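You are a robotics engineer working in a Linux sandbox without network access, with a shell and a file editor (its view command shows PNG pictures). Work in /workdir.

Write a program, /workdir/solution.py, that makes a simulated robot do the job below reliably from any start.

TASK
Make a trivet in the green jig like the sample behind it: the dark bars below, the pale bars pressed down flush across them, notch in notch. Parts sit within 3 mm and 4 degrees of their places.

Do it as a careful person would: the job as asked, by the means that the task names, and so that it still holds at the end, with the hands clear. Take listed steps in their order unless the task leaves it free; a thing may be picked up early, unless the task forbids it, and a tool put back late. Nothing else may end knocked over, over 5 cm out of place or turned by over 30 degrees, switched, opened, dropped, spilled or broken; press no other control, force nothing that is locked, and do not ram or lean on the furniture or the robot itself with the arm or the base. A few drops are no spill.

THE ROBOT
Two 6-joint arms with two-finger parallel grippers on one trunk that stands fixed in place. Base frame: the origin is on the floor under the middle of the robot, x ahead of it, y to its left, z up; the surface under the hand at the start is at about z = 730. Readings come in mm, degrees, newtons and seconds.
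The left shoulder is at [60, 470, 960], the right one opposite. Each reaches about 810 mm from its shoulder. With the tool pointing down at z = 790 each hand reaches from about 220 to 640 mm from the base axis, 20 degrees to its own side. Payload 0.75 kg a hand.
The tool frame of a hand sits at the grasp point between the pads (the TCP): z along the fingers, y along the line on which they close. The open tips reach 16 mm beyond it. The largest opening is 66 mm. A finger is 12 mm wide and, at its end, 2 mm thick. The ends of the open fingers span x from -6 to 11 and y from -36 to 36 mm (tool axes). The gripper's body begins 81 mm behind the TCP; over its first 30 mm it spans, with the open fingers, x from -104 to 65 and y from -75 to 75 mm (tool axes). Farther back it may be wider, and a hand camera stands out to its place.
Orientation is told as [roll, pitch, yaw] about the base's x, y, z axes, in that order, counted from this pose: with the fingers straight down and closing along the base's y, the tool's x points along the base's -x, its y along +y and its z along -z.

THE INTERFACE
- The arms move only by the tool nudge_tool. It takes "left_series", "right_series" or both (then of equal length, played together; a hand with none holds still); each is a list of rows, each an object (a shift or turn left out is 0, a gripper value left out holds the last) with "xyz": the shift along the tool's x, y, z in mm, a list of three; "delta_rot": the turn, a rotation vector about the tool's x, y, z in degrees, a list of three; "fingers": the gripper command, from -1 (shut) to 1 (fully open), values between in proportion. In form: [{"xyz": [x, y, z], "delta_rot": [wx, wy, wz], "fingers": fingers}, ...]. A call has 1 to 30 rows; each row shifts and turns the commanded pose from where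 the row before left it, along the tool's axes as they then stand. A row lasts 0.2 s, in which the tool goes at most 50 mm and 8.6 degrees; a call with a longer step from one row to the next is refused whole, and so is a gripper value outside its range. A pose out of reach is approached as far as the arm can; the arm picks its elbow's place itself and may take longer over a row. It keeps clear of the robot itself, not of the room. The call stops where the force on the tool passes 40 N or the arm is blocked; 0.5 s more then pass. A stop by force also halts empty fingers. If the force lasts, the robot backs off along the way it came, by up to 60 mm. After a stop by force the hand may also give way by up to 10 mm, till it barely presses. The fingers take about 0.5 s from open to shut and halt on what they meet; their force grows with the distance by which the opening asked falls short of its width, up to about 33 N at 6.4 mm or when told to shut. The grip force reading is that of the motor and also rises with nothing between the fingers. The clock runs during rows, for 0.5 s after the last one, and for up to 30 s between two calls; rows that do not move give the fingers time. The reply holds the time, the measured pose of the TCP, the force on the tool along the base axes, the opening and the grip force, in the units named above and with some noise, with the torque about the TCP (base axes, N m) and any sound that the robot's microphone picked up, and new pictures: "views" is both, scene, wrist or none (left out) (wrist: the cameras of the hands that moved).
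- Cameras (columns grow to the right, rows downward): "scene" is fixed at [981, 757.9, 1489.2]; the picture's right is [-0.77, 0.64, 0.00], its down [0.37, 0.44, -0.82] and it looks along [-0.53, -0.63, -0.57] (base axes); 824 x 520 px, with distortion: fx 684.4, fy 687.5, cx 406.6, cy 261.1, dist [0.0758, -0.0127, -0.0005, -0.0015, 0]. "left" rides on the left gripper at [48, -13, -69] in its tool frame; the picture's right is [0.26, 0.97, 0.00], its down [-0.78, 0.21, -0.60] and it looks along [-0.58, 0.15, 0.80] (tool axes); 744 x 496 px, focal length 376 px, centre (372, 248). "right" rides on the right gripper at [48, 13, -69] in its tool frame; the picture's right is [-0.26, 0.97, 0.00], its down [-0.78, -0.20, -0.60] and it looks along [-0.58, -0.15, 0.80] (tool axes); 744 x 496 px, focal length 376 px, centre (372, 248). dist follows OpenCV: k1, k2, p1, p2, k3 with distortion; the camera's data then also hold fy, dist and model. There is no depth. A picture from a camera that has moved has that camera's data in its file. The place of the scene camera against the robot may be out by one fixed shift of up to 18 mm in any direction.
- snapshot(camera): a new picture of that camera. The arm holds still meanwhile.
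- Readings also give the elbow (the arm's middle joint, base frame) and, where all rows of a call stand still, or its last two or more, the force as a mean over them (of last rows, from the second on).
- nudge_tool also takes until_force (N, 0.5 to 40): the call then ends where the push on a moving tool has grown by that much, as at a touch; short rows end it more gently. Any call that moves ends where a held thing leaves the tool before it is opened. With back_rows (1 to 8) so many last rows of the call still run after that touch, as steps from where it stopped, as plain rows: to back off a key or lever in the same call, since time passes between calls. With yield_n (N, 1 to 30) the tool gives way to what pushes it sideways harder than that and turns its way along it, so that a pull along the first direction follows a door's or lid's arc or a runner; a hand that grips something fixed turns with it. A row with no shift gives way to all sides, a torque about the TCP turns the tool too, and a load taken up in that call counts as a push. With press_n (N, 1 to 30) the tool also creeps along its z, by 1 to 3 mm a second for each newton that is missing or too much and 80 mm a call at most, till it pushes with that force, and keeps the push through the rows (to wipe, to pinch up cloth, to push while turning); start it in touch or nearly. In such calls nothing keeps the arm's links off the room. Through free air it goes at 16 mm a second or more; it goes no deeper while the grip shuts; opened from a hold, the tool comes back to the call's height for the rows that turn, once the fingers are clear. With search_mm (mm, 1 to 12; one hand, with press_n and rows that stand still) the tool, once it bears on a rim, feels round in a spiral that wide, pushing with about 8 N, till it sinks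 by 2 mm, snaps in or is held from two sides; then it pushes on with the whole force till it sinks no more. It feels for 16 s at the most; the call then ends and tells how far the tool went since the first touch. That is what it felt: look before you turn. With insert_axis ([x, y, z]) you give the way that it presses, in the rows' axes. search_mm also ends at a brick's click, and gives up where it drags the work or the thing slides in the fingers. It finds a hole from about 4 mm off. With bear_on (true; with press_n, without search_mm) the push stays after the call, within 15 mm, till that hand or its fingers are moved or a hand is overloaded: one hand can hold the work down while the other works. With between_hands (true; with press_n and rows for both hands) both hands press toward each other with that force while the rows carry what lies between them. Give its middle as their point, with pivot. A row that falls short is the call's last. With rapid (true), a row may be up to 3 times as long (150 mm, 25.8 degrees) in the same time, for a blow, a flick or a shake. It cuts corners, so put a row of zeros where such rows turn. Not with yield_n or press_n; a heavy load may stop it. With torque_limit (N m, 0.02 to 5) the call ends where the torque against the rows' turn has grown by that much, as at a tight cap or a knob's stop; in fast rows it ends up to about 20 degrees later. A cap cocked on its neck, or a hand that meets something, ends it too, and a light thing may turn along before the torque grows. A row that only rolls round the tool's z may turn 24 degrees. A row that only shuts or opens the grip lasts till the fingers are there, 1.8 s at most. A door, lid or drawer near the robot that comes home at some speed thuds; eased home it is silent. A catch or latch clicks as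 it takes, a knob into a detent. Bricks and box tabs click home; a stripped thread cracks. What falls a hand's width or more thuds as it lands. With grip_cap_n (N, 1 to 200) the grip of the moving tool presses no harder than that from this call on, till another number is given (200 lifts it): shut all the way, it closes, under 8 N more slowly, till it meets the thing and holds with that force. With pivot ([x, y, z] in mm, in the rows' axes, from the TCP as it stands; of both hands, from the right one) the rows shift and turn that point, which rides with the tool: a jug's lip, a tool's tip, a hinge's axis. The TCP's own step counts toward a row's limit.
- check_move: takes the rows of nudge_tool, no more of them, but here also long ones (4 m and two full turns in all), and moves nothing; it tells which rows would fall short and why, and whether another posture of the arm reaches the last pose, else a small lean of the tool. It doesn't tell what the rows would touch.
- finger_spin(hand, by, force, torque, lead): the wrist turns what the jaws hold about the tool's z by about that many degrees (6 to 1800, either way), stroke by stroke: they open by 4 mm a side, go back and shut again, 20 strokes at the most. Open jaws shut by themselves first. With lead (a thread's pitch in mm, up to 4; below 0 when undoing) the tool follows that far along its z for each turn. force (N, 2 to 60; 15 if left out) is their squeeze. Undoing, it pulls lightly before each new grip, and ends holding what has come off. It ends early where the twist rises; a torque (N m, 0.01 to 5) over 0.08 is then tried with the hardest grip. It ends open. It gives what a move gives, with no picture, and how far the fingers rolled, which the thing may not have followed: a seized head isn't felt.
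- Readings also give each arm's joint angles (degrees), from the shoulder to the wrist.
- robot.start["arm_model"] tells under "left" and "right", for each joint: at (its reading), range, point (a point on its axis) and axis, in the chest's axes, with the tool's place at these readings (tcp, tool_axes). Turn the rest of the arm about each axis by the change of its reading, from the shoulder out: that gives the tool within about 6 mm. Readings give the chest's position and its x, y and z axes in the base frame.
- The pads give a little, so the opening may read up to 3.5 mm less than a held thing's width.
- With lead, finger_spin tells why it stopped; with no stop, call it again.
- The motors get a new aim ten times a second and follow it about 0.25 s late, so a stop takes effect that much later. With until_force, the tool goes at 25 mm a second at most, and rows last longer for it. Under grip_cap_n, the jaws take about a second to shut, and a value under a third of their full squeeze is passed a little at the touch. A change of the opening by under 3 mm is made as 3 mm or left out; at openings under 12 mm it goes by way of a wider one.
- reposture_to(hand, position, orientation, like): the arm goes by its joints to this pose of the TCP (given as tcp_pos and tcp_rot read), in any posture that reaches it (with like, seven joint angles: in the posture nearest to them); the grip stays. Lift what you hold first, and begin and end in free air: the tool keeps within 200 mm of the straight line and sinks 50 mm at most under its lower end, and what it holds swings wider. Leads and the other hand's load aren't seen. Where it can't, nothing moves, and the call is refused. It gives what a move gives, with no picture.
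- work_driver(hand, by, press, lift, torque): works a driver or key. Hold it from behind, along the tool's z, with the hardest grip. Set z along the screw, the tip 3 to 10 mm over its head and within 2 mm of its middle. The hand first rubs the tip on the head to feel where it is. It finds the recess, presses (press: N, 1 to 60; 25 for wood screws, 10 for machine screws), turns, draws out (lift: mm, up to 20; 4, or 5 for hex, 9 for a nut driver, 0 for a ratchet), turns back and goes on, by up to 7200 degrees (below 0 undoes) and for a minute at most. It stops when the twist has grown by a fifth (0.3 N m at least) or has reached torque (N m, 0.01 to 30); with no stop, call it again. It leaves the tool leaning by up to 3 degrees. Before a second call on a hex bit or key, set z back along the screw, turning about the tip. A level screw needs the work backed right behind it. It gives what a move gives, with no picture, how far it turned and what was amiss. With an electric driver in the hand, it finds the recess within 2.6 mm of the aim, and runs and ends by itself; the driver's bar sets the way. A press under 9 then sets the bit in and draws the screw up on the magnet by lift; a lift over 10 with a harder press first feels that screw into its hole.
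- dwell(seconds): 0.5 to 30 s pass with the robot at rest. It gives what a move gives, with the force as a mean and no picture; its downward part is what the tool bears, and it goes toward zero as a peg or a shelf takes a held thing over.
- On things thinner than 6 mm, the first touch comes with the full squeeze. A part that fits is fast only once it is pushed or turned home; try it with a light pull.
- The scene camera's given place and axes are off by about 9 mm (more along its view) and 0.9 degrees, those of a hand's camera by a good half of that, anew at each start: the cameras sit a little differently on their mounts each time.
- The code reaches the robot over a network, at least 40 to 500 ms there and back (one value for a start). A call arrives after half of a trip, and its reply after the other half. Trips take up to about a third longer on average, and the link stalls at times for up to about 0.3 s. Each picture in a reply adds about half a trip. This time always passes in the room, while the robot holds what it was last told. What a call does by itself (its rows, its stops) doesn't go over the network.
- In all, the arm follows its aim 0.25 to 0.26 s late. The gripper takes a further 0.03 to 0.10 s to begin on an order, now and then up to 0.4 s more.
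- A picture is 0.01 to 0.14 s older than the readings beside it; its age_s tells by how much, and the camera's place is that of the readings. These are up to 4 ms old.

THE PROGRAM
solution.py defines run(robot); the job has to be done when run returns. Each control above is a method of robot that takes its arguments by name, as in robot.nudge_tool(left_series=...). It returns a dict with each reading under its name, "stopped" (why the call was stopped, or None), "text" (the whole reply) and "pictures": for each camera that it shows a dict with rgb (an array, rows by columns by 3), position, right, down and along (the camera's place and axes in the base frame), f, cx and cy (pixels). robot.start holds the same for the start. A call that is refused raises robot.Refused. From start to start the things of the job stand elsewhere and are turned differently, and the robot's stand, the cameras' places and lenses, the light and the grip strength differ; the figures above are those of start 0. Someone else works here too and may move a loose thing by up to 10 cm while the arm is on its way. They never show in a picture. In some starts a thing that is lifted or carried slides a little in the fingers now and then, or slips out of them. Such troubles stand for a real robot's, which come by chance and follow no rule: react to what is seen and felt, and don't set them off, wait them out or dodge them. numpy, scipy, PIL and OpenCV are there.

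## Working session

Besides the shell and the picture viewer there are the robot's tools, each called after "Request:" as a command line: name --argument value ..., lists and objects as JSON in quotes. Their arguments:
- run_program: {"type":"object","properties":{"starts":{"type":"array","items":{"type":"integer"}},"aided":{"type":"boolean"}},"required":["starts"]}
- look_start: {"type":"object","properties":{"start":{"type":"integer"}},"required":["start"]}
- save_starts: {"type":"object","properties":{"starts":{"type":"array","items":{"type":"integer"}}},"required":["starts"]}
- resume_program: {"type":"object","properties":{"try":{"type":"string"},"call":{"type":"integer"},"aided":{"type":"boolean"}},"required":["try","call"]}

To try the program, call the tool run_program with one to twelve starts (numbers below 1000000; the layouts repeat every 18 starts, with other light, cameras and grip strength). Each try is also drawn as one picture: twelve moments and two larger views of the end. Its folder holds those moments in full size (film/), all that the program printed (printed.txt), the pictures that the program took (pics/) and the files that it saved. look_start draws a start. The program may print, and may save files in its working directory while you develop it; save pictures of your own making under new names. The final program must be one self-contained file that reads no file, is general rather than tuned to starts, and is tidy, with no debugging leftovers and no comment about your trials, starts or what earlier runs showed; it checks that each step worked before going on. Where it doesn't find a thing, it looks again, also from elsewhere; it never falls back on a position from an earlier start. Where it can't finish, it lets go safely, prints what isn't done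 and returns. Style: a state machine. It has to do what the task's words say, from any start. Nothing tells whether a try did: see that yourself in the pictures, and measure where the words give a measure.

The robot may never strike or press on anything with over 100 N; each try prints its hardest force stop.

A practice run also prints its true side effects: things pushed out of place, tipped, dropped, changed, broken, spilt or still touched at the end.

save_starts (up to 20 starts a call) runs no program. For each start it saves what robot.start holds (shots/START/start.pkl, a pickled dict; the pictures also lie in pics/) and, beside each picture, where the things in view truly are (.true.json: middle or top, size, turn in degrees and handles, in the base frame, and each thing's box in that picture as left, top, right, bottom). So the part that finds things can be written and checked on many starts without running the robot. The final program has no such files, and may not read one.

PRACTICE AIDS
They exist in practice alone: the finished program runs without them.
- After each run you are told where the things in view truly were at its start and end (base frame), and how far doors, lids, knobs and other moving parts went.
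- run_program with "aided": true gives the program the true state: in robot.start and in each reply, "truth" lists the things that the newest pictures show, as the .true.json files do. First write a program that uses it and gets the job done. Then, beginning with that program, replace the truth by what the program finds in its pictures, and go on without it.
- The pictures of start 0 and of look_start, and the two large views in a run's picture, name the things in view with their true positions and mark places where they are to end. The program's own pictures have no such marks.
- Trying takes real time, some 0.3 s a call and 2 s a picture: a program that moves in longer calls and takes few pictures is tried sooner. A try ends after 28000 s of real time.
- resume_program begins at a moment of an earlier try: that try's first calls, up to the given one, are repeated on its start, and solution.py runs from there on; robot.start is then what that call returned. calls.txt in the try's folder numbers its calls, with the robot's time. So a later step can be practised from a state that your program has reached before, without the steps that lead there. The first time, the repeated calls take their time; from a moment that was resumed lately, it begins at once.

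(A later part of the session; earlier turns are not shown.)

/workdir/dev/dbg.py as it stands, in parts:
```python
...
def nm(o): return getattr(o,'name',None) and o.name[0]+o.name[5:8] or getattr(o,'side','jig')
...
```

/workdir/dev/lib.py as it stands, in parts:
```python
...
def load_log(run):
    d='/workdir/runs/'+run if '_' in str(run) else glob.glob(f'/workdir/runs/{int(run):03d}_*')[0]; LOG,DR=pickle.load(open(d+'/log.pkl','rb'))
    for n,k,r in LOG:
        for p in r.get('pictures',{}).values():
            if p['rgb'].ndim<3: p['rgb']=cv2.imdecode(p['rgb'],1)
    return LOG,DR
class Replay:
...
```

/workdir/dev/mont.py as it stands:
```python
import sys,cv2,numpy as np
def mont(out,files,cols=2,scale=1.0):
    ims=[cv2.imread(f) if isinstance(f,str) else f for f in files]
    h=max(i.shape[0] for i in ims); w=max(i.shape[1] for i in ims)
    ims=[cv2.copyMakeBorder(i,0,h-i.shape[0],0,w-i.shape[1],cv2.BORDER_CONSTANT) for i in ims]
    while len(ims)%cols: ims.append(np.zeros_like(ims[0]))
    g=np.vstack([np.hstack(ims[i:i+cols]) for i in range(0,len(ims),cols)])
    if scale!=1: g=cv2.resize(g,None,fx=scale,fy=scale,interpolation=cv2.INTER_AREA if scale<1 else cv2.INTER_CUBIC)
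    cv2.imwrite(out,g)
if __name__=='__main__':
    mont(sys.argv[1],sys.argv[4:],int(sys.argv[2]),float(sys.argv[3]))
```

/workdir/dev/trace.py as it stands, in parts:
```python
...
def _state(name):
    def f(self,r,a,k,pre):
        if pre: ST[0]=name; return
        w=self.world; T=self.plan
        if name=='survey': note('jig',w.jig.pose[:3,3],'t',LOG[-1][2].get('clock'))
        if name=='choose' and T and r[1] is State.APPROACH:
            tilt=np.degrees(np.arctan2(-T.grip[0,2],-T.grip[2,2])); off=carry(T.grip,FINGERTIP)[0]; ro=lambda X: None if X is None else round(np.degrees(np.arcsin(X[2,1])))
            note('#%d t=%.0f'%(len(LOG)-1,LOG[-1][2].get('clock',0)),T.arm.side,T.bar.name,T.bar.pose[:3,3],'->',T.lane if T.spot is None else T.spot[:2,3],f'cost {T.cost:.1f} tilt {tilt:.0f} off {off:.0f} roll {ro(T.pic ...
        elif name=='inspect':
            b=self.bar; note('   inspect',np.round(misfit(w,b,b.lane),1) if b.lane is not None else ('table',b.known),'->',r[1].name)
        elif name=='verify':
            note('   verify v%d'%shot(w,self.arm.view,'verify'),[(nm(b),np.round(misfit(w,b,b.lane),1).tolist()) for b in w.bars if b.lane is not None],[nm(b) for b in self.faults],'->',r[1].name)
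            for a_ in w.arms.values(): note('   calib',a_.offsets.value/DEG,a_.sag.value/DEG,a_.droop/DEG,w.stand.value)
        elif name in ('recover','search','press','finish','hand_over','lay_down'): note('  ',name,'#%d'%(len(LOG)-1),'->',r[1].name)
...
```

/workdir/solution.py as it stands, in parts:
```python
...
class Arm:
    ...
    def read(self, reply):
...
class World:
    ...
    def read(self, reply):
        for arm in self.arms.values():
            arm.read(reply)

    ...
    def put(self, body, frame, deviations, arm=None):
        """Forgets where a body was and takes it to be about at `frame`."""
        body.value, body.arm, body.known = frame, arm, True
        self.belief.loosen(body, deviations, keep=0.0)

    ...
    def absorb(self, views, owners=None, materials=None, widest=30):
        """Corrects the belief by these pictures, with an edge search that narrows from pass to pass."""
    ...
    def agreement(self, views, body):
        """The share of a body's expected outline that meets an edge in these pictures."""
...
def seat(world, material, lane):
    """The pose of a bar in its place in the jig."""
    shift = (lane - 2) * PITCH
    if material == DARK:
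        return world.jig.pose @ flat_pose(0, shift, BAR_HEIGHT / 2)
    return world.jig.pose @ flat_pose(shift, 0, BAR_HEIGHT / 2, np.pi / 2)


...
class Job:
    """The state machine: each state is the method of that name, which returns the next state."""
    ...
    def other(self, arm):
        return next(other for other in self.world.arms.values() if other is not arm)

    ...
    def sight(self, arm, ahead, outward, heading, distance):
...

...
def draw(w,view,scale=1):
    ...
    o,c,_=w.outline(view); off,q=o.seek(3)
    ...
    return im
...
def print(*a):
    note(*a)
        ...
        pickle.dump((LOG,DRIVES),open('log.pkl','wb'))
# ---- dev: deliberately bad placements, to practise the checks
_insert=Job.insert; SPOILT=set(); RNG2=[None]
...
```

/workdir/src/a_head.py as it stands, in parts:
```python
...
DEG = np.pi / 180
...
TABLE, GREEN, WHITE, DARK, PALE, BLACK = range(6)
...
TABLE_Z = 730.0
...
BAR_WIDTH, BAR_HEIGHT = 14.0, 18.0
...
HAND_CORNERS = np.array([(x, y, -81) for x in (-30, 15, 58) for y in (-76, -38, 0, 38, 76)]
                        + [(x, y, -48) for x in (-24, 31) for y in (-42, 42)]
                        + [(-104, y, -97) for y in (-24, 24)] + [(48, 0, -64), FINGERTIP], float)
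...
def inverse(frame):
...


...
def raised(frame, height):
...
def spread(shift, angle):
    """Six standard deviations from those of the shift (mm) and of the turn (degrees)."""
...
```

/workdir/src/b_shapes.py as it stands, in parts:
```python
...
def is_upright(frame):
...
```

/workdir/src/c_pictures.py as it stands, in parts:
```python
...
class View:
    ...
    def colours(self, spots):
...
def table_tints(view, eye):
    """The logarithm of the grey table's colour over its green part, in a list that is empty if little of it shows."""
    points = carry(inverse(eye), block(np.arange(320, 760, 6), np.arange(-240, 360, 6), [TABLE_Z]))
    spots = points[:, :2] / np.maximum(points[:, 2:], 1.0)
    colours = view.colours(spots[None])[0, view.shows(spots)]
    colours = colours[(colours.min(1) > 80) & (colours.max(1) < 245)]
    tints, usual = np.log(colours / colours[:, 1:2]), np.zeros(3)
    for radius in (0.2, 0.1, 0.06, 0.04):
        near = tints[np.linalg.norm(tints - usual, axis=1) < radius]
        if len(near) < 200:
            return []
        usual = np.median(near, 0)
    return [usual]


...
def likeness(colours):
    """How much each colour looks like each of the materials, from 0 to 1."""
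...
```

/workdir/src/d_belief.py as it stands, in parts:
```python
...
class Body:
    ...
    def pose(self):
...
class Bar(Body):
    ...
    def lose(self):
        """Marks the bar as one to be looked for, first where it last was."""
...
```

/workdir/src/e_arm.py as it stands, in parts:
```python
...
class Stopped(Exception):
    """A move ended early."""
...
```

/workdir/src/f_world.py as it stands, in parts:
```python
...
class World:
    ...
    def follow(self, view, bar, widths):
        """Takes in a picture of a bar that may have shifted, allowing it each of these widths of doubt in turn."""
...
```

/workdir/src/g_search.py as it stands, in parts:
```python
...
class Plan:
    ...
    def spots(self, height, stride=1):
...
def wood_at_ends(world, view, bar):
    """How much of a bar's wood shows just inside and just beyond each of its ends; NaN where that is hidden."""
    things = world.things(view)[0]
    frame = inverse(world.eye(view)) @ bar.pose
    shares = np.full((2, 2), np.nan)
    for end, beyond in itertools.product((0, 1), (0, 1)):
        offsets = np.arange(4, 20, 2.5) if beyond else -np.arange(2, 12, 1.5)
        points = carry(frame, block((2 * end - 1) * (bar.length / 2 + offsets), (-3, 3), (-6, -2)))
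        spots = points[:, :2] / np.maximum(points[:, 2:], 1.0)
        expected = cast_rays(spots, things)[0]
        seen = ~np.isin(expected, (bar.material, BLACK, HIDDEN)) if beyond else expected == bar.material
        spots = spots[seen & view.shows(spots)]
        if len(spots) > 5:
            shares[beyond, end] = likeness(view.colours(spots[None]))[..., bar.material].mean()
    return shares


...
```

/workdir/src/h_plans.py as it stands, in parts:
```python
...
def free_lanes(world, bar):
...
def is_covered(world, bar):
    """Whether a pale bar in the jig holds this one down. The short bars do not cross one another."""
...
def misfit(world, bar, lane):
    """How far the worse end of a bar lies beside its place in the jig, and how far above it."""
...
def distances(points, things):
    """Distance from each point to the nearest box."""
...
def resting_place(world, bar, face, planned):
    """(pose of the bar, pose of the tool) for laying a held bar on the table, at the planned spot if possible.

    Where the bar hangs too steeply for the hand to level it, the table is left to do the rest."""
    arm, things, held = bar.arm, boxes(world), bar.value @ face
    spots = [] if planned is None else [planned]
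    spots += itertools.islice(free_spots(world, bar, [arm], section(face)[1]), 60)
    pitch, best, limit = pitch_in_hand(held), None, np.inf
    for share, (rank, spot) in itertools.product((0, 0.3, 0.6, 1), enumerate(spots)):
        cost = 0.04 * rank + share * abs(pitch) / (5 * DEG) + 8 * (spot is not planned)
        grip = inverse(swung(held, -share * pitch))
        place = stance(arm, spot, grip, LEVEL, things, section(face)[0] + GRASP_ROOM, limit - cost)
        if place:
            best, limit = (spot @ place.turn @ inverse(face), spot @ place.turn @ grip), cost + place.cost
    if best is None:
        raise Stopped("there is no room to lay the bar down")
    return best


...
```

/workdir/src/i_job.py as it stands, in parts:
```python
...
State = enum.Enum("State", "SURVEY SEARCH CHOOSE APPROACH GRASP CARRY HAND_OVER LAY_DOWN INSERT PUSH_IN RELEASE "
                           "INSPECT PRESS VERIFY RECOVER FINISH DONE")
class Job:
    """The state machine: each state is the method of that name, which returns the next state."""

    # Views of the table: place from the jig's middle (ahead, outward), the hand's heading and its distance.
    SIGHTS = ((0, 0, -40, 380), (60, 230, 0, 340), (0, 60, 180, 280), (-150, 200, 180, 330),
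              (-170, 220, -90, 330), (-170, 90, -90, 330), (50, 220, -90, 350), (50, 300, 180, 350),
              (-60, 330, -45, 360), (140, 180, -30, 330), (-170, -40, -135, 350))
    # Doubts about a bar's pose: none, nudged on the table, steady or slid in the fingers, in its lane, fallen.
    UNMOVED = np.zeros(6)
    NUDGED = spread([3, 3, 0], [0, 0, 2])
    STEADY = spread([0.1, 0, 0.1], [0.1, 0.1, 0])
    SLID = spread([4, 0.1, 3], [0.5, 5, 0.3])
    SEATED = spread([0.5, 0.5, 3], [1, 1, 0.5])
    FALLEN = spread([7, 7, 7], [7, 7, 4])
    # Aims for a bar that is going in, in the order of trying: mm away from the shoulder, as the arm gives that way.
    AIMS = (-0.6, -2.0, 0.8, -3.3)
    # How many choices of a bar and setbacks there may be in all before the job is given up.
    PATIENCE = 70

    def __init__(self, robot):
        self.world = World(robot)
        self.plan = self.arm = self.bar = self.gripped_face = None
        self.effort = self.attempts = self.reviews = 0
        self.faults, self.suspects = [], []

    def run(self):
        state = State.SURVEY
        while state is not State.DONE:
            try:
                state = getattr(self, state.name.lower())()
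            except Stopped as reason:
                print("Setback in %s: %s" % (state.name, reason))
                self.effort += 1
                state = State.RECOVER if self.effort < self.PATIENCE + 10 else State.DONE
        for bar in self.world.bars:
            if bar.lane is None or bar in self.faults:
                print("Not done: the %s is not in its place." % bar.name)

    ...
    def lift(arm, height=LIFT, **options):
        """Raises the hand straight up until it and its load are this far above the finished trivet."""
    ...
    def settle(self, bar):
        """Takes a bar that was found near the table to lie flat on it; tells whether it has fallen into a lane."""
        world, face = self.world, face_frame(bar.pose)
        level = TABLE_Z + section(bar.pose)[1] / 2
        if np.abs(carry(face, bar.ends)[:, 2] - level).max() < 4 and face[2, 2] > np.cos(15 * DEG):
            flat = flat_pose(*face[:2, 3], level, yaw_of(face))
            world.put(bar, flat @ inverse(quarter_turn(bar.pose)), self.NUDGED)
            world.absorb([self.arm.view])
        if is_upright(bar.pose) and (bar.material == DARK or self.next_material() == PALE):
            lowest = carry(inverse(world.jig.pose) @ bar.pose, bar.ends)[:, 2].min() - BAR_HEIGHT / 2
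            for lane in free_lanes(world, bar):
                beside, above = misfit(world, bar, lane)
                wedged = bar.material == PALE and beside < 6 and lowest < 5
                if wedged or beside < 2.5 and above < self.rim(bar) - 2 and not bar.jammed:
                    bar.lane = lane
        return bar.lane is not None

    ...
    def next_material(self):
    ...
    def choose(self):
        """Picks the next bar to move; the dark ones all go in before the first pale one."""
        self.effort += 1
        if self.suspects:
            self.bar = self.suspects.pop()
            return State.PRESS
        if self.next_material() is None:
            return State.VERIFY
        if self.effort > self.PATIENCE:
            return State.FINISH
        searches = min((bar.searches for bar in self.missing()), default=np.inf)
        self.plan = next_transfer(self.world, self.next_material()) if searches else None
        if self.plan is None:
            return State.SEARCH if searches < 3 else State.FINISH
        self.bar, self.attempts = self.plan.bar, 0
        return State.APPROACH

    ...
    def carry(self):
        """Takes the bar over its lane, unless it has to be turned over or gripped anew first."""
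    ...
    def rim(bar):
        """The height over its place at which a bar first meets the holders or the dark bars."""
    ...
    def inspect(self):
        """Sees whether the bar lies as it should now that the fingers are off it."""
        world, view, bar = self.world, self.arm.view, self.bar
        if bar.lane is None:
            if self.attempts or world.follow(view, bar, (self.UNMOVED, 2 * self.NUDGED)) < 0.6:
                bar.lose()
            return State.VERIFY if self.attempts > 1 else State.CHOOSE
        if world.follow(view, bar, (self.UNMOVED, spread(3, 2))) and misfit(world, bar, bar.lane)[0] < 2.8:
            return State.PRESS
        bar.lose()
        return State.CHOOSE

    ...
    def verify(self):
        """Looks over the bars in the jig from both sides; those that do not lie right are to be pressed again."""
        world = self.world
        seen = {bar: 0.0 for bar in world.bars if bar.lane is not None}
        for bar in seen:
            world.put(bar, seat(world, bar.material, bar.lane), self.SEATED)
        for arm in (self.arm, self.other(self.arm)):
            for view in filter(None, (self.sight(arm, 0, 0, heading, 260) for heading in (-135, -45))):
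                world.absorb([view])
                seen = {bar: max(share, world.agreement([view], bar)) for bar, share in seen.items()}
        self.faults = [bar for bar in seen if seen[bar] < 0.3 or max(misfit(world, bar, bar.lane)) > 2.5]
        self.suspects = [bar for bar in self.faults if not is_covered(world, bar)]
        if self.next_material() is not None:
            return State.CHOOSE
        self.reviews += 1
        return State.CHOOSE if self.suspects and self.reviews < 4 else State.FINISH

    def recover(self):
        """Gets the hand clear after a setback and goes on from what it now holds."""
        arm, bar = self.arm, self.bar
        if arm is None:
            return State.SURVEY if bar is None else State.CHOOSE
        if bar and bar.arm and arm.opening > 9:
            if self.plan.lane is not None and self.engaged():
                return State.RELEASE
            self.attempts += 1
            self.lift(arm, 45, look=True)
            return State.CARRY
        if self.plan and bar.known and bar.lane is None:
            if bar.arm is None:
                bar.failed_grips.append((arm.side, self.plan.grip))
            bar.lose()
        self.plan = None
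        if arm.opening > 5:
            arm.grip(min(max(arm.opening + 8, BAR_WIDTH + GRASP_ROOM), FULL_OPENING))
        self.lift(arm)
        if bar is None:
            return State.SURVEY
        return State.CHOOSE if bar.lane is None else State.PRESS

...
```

```bash
cd /workdir; awk '/^#341/,/^#347/' runs/012_start50/trace.txt | cut -c1-200; grep -h "verify v" runs/010_*/trace.txt | cut -c1-50 | head -3; cat dev/lib.py | head -80
```

```text
#341 t=626 right pale 124 mm bar [ 367.9 -265.9  739. ] -> 0 cost 0.1 tilt -0 off -20 roll 0 lean 0
   fit v82 approach n=2 0.97  bar [-0.1 -0.6  0. ] [-0.  -0.  -0.1] tool [ 0.3 -0.3 -0.3] op 49.5
     hover #343 [ 0.9  1.5 31.6]
   fit v83 approach n=2 0.95  bar [0.1 0.2 0. ] [-0. -0.  0.] tool [-0.2 -0.3  0.5] op 49.5
   ends do not fit [95.  0. nan  0.]
   find v84 right []
   examine p124 at [ 370.4 -275.7  739. ] [ 0.  0. 72.]
   fit v85 search n=18 0.93  bar [-2.4 10.2 -0.1] [-0.2 -0.8  3. ] tool [0. 0. 0.] op 65.5
   fit v86 search n=12 0.94  bar [-0.  0.  0.] [-0.2 -0.7  0. ] tool [0. 0. 0.] op 65.5
   ends do not fit [51.  0.  4.  0.]
   examined True [ 368.  -265.4  738.9] [-1. -0. 76.]
   search #347 -> CHOOSE
#347 t=650 right pale 124 mm bar [ 318.6 -207.6  739. ] -> 0 cost 0.1 tilt -0 off -20 roll 0 lean 0
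   verify v107 [('d124', [0.3, 0.2]), ('d190', [0.
   verify v89 [('d124', [0.2, 0.2]), ('d190', [0.1
   verify v95 [('d124', [0.4, -0.2]), ('d190', [0.
import glob,pickle,json,sys,time
sys.path.insert(0,'/workdir/dev')
for _f in sorted(glob.glob('/workdir/src/[a-z]_*.py')): exec(compile(open(_f).read(),_f,'exec'),globals())
exec(open('/workdir/dev/dbg.py').read(),globals())
from mont import mont
np.set_printoptions(suppress=True,linewidth=200,precision=2)
JIGS=[(420,-90),(470,-90),(520,60),(470,-40),(420,-140),(470,-140),(470,-40),(470,-40),(420,10),(470,-90),(420,10),(520,-40),(520,-40),(420,10),(470,-40),(470,-40),(520,-40),(520,10)]
class Fake:
    def __init__(s,start): s.start=start
def load_start(s): return pickle.load(open(f'/workdir/shots/{s}/start.pkl','rb'))
def truth_bars(s):
    t=json.load(open(f'/workdir/shots/{s}/pics/000_scene.true.json'))['things']
    return [th for th in t if 'bar' in th['name']]
ORDER=[2,1,3,0,4,7,6,8,5,9]
def put_truth(w,s,sig=2):
    for i,th in zip(ORDER,truth_bars(s)):
        T=flat_pose(*th['centre'],th['yaw']*DEG)
        w.put(w.bars[i],T,np.array([sig,sig,0,0,0,sig*DEG]))
def load_log(run):
    d='/workdir/runs/'+run if '_' in str(run) else glob.glob(f'/workdir/runs/{int(run):03d}_*')[0]; LOG,DR=pickle.load(open(d+'/log.pkl','rb'))
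    for n,k,r in LOG:
        for p in r.get('pictures',{}).values():
            if p['rgb'].ndim<3: p['rgb']=cv2.imdecode(p['rgb'],1)
    return LOG,DR
class Replay:
    class Refused(Exception): pass
    def __init__(s,LOG): s.LOG=LOG; s.i=0; s.start=LOG[0][2]
    def __getattr__(s,n):
        def f(**k):
            s.i+=1; assert s.LOG[s.i][0]==n,(s.i,n,s.LOG[s.i][0]); return s.LOG[s.i][2]
        return f

class Halt(Exception): pass
def replay(run,upto):
    """Runs the solution saved with that run up to (not including) call `upto`; returns its job and namespace."""
    LOG,_=load_log(run); src=open(f'/workdir/runs/{run}/solution.py').read().split('def draw(w,view')[0]
    import types; m=types.ModuleType('old'); sys.modules['old']=m; exec(src,m.__dict__)
    class R(Replay):
        def __getattr__(s,n):
            f=Replay.__getattr__(s,n)
            def g(**k):
                if s.i+1>=upto: raise Halt
                return f(**k)
            return g
    j=m.Job(R(LOG))
    try: j.run()
    except Halt: pass
    return j,m,LOG
def upgrade(o,seen=None):
    """Makes the objects of a replayed job use the present classes."""
    seen=set() if seen is None else seen
    if id(o) in seen: return
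    seen.add(id(o))
    if type(o).__module__=='old' and hasattr(o,'__dict__') and not isinstance(o,tuple):
        if type(o).__name__ in globals(): o.__class__=globals()[type(o).__name__]
        for v in list(o.__dict__.values()): upgrade(v,seen)
    elif isinstance(o,dict):
        for v in o.values(): upgrade(v,seen)
    elif isinstance(o,(list,tuple)):
        for v in o: upgrade(v,seen)
```

```bash
cd /workdir; dev/py dev/mont.py pics/m.png 2 1.0 runs/012_start50/v083*.jpg runs/012_start50/v086*.jpg
```

```text
(no output)
```

View /workdir/pics/m.png

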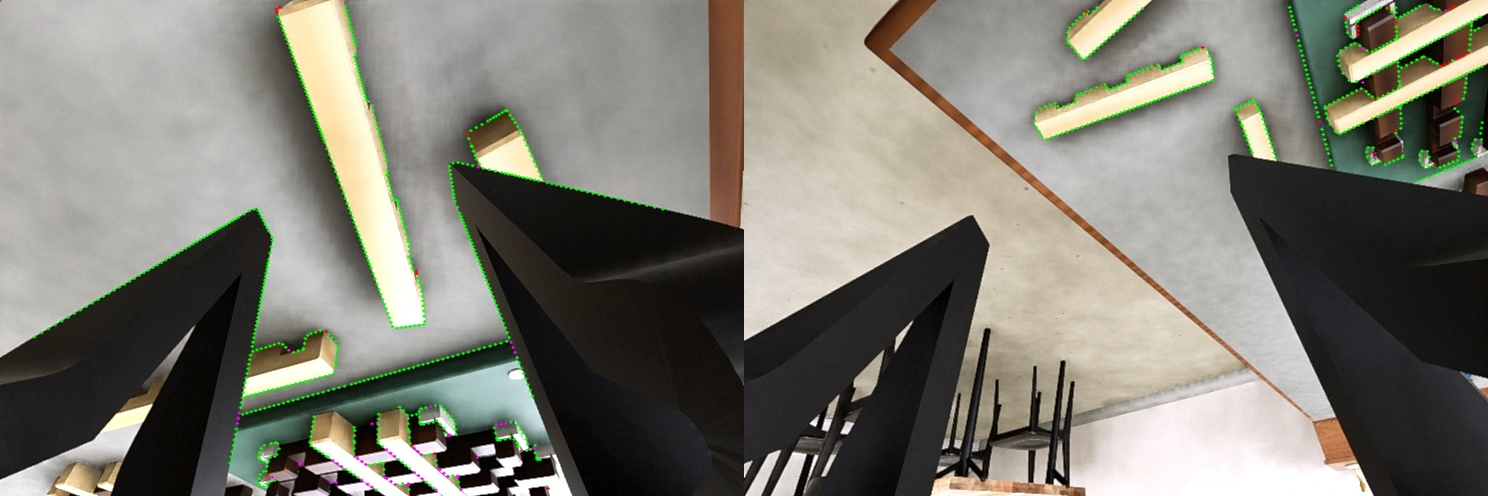

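```bash
cd /workdir; cat > dev/v1.py <<'EOF'
from lib import *
import types
run=sys.argv[1]
LOG,_=load_log(run); src=open(f'/workdir/runs/{run}/solution.py').read()
hook=src[src.index('# ---- dev: deliberately'):] if '# ---- dev: deliberately' in src else ''
m=types.ModuleType('old'); sys.modules['old']=m; m.LOG=LOG; m.note=lambda *a:None
exec(src.split('def draw(w,view')[0]+hook,m.__dict__)
def verify(self):
    world=self.world; rows=[]
    bars=[b for b in world.bars if b.lane is not None]
    for bar in bars: world.put(bar,m.seat(world,bar.material,bar.lane),self.SEATED)
    for arm in (self.arm,self.other(self.arm)):
        for view in filter(None,(self.sight(arm,0,0,h,260) for h in (-135,-45))):
            world.absorb([view]); rows.append([world.agreement([view],b) for b in bars])
    print(run); print(np.array(rows)); raise Halt
m.Job.verify=verify; m.print=lambda *a:None
try: m.Job(Replay(LOG)).run()
except Halt: pass
EOF
time (for r in 012_start65 012_start8 012_start62 012_start61 012_start63 010_start39 010_start49 010_start52; do echo $r; done | xargs -P2 -n1 dev/py dev/v1.py)
```

```text
012_start65
[[0.46 0.65 0.33 0.28 0.74 0.62 0.84 0.46 0.94 0.93]
 [0.7  0.74 0.59 0.66 0.77 0.92 0.97 0.78 0.95 0.94]
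 [0.6  0.53 0.55 0.44 0.55 0.93 0.91 0.73 0.95 0.91]
 [0.64 0.61 0.65 0.65 0.73 0.97 0.96 0.79 0.95 0.9 ]]
012_start8
[[0.74 0.56 0.81 0.49 0.67 0.6  0.96 0.97 0.46 0.96]
 [0.75 0.65 0.69 0.51 0.69 0.96 0.95 0.96 0.61 0.91]
 [0.5  0.28 0.7  0.61 0.86 0.87 0.97 0.94 0.51 0.97]
 [0.64 0.49 0.63 0.64 0.76 0.97 0.96 0.92 0.6  0.95]]
012_start61
[[0.6  0.84 0.92 0.62 0.94 0.64 0.87 0.97 0.96 0.95]
 [0.66 0.87 0.85 0.64 0.93 0.97 0.98 0.98 0.94 0.93]
 [0.64 0.44 0.31 0.46 0.35 0.86 0.8  0.97 0.96 0.9 ]
 [0.77 0.67 0.74 0.77 0.6  0.97 0.96 0.97 0.93 0.86]]
012_start62
[[0.69 0.56 0.9  0.76 0.72 0.97 0.98 0.98 0.37 0.59]
 [0.69 0.58 0.8  0.71 0.8  0.92 0.97 0.97 0.61 0.91]
 [0.84 0.73 0.7  0.56 0.62 0.97 0.97 0.93 0.53 0.78]
 [0.8  0.66 0.82 0.57 0.64 0.94 0.96 0.97 0.63 0.89]]
010_start39
[[0.58 0.74 0.63 0.57 0.8  0.59 0.91 0.98 0.91 0.97]
 [0.65 0.8  0.69 0.63 0.71 0.97 0.97 0.97 0.94 0.92]
 [0.71 0.34 0.52 0.56 0.61 0.9  0.88 0.98 0.95 0.93]
 [0.8  0.58 0.71 0.57 0.61 0.96 0.97 0.96 0.94 0.91]]
010_start49
[[0.69 0.62 0.65 0.79 0.67 0.69 0.85 0.98 0.96 0.96]
 [0.81 0.66 0.69 0.82 0.78 0.97 0.96 0.96 0.93 0.91]
 [0.51 0.63 0.53 0.6  0.64 0.89 0.91 0.88 0.96 0.96]
 [0.66 0.67 0.68 0.58 0.57 0.97 0.97 0.95 0.95 0.89]]
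012_start63
[[0.64 0.49 0.76 0.8  0.49 0.95 0.89 0.96 0.9  0.68]
 [0.87 0.6  0.8  0.69 0.62 0.92 0.96 0.96 0.95 0.98]
 [0.57 0.61 0.61 0.66 0.77 0.94 0.96 0.98 0.95 0.94]
 [0.6  0.79 0.69 0.61 0.82 0.9  0.97 0.97 0.95 0.97]]
010_start52
[[0.53 0.53 0.57 0.69 0.4  0.69 0.98 0.82 0.93 0.95]
 [0.74 0.72 0.72 0.61 0.68 0.94 0.95 0.92 0.96 0.88]
 [0.33 0.57 0.55 0.55 0.73 0.91 0.94 0.97 0.95 0.9 ]
 [0.64 0.72 0.65 0.63 0.78 0.96 0.95 0.96 0.95 0.9 ]]
real	4m59.090s
user	8m7.672s
sys	0m8.272s
```

```bash
cd /workdir; grep -A8 -m2 "examine p190" runs/012_start8/trace.txt | cut -c1-160; ls runs/012_start8/v12[7-9]* runs/012_start8/v13[0-3]*
```

```text
   examine p190 at [382.  10. 751.] [ 0.  0. 90.]
   fit v129 search n=18 0.96  bar [-6.5  2.4  6.5] [-0.2 72.7  0.2] tool [0. 0. 0.] op 65.5
   fit v130 search n=12 0.97  bar [-0.   0.   0.1] [-0.4 72.2 -0.1] tool [0. 0. 0.] op 65.5
   ends do not fit [63.  0.  0.  0.]
   ends do not fit [52.  3.  5.  0.]
   examined False [375.5  12.4 757.5] [72.  0. 90.]
   find v131 left []
   examine p190 at [382.  14. 751.] [ 0.  0. 90.]
   fit v132 search n=18 0.96  bar [-6.5 -1.5  6.5] [-0.2 72.9  0.2] tool [0. 0. 0.] op 65.5
   fit v133 search n=12 0.95  bar [-0.  -0.   0.1] [-0.4 72.4 -0.1] tool [0. 0. 0.] op 65.5
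   ends do not fit [31.  8.  0.  0.]
   ends do not fit [51.  4.  4.  0.]
   examined False [375.5  12.5 757.5] [72.  0. 90.]
   find v134 left []
   find v135 scene []
   find v136 right []
runs/012_start8/v127_find.jpg
runs/012_start8/v128_find.jpg
runs/012_start8/v129_search.jpg
runs/012_start8/v130_search.jpg
runs/012_start8/v131_find.jpg
runs/012_start8/v132_search.jpg
runs/012_start8/v133_search.jpg
```

View /workdir/runs/012_start8/v130_search.jpg

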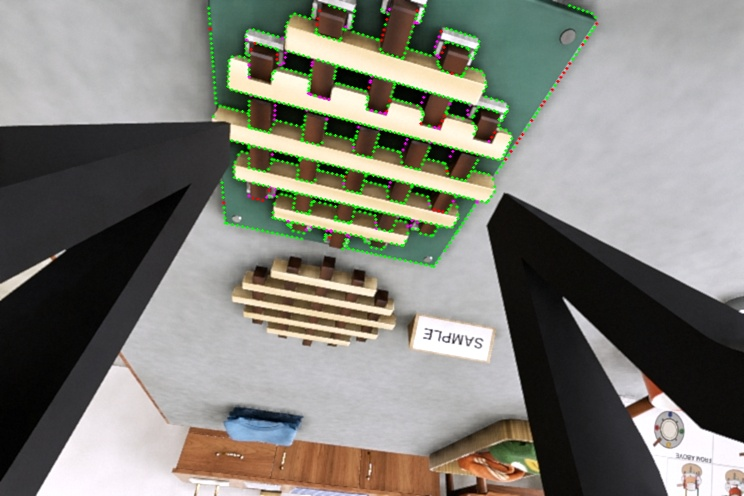

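```bash
cd /workdir; python3 - <<'EOF'
import cv2
im=cv2.imread('runs/012_start8/v130_search.jpg')[...,::-1]
for p in [(238,72),(290,75),(350,88),(408,103),(463,120),(500,142),(650,100),(150,60),(330,147)]: print(p,im[p[1],p[0]])
im=cv2.imread('runs/012_start50/v083_approach.jpg')[...,::-1]
for p in [(405,315),(400,295),(395,270),(380,230),(350,150)]: print(p,im[p[1],p[0]])
EOF
```

```text
(238, 72) [254 243 215]
(290, 75) [252 242 230]
(350, 88) [105 138  67]
(408, 103) [ 69 147  38]
(463, 120) [122 147  81]
(500, 142) [255 244 222]
(650, 100) [189 188 193]
(150, 60) [175 175 175]
(330, 147) [129 105  69]
(405, 315) [255 255 253]
(400, 295) [255 255 251]
(395, 270) [255 255 243]
(380, 230) [255 255 227]
(350, 150) [255 230 179]
```

```bash
cd /workdir; cp -r src /tmp/src_012; python3 - <<'EOF'
import re
def sub(f,a,b):
    s=open(f).read(); assert s.count(a)==1,(f,a,s.count(a)); open(f,'w').write(s.replace(a,b))
g='src/g_search.py'
sub(g,'''    """How much of a bar's wood shows just inside and just beyond each of its ends; NaN where that is hidden."""
''','''    """How much of a bar's wood shows just inside and just beyond each of its ends; NaN where that is hidden.

    Pale wood may be washed out by glare, which so counts neither for it nor against it."""
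''')
sub(g,'''            shares[beyond, end] = likeness(view.colours(spots[None]))[..., bar.material].mean()
''','''            colours = view.colours(spots[None])
            glare = 0.4 * (bar.material == PALE and not beyond) * (colours[..., 0] > 243)
            shares[beyond, end] = np.maximum(likeness(colours)[..., bar.material], glare).mean()
''')
j='src/i_job.py'
sub(j,'''    FALLEN = spread([7, 7, 7], [7, 7, 4])
''','')
sub(j,'''steady or slid in the fingers, in its lane, fallen.''','''steady or slid in the fingers, in its lane.''')
sub(j,'''    # How many choices of a bar and setbacks there may be in all before the job is given up.
    PATIENCE = 70
''','''    # The share of its outline that a bar in its lane has to show: as it is let go, and among the other bars.
    CLEAR_ALONE, CLEAR_AMONG = {DARK: 0.55, PALE: 0.72}, {DARK: 0.3, PALE: 0.8}
    # How many choices of a bar and setbacks there may be in all before the job is given up.
    PATIENCE = 55
''')
sub(j,'''        self.faults, self.suspects = [], []
''','''        self.faults = []
''')
sub(j,"self.PATIENCE + 10 else","self.PATIENCE + 15 else")
sub(j,'''        if is_upright(bar.pose) and (bar.material == DARK or self.next_material() == PALE):
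            lowest = carry(inverse(world.jig.pose) @ bar.pose, bar.ends)[:, 2].min() - BAR_HEIGHT / 2
            for lane in free_lanes(world, bar):
                beside, above = misfit(world, bar, lane)
                wedged = bar.material == PALE and beside < 6 and lowest < 5
                if wedged or beside < 2.5 and above < self.rim(bar) - 2 and not bar.jammed:
                    bar.lane = lane
''','''        if bar.material == DARK or self.next_material() == PALE:
            lowest = carry(inverse(world.jig.pose) @ bar.pose, bar.ends)[:, 2].min() - BAR_HEIGHT / 2
            standing = bar.pose[2, 2] > np.cos(15 * DEG) and not bar.jammed
            for lane in free_lanes(world, bar):
                beside, above = misfit(world, bar, lane)
                wedged = bar.material == PALE and beside < 6 and lowest < 4
                if wedged or standing and beside < 2.5 and above < self.rim(bar) - 2:
                    bar.lane = lane
''')
sub(j,'''        if self.suspects:
            self.bar = self.suspects.pop()
            return State.PRESS
''','')
sub(j,'''        if world.follow(view, bar, (self.UNMOVED, spread(3, 2))) and misfit(world, bar, bar.lane)[0] < 2.8:
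''','''        agreement = world.follow(view, bar, (self.UNMOVED, spread(3, 2)))
        if agreement > self.CLEAR_ALONE[bar.material] and misfit(world, bar, bar.lane)[0] < 2.8:
''')
sub(j,'''those that do not lie right are to be pressed again."""''','''those that do not lie right are to be looked at anew."""''')
sub(j,'''        self.faults = [bar for bar in seen if seen[bar] < 0.3 or max(misfit(world, bar, bar.lane)) > 2.5]
        self.suspects = [bar for bar in self.faults if not is_covered(world, bar)]
        if self.next_material() is not None:
            return State.CHOOSE
        self.reviews += 1
        return State.CHOOSE if self.suspects and self.reviews < 4 else State.FINISH
''','''        self.faults = [bar for bar, share in seen.items()
                       if share < self.CLEAR_AMONG[bar.material] or max(misfit(world, bar, bar.lane)) > 2.5]
        free = [bar for bar in self.faults if not is_covered(world, bar)]
        self.reviews += self.next_material() is None
        if self.reviews > 2 or len(self.faults) - len(free) > 3:
            return State.FINISH
        for bar in free:
            bar.lose()
        return State.FINISH if self.next_material() is None else State.CHOOSE
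''')
sub(j,'''            self.attempts += 1
            self.lift(arm, 45, look=True)
''','''            self.attempts += 1
            if self.attempts > 7:
                self.plan = self.plan._replace(lane=None, spot=bar.pose)
                return State.RELEASE
            self.lift(arm, 45, look=True)
''')
h='src/h_plans.py'
sub(h,'''    if best is None:
        raise Stopped("there is no room to lay the bar down")
    return best
''','''    return best or straight_down(bar, things)


def straight_down(bar, things):
    """(pose of the bar, pose of the tool) where a held bar, lowered as it hangs, first meets something."""
    points = np.vstack([carry(bar.pose, np.linspace(*bar.ends, 20)), carry(bar.arm.tool, HAND_CORNERS)])
    drop = 0.0
    while min(distances(points - [0, 0, drop], things).min(), points[:, 2].min() - drop - TABLE_Z) > BAR_HEIGHT / 2:
        drop += 1.0
    return raised(bar.pose, -drop), raised(bar.arm.tool, -drop)
''')
EOF
sed -i 's/\[nm(b) for b in self.faults\],/[nm(b) for b in self.faults],/' dev/trace.py
python3 - <<'EOF'
s=open('/workdir/dev/trace.py').read()
print(s.count("[nm(b) for b in self.faults]"))
EOF
dev/mk dev/mis.py; grep -n "suspects" src/*.py
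```

```text
1
```

```bash
cd /workdir; dev/mk
```

```text
(no output)
```

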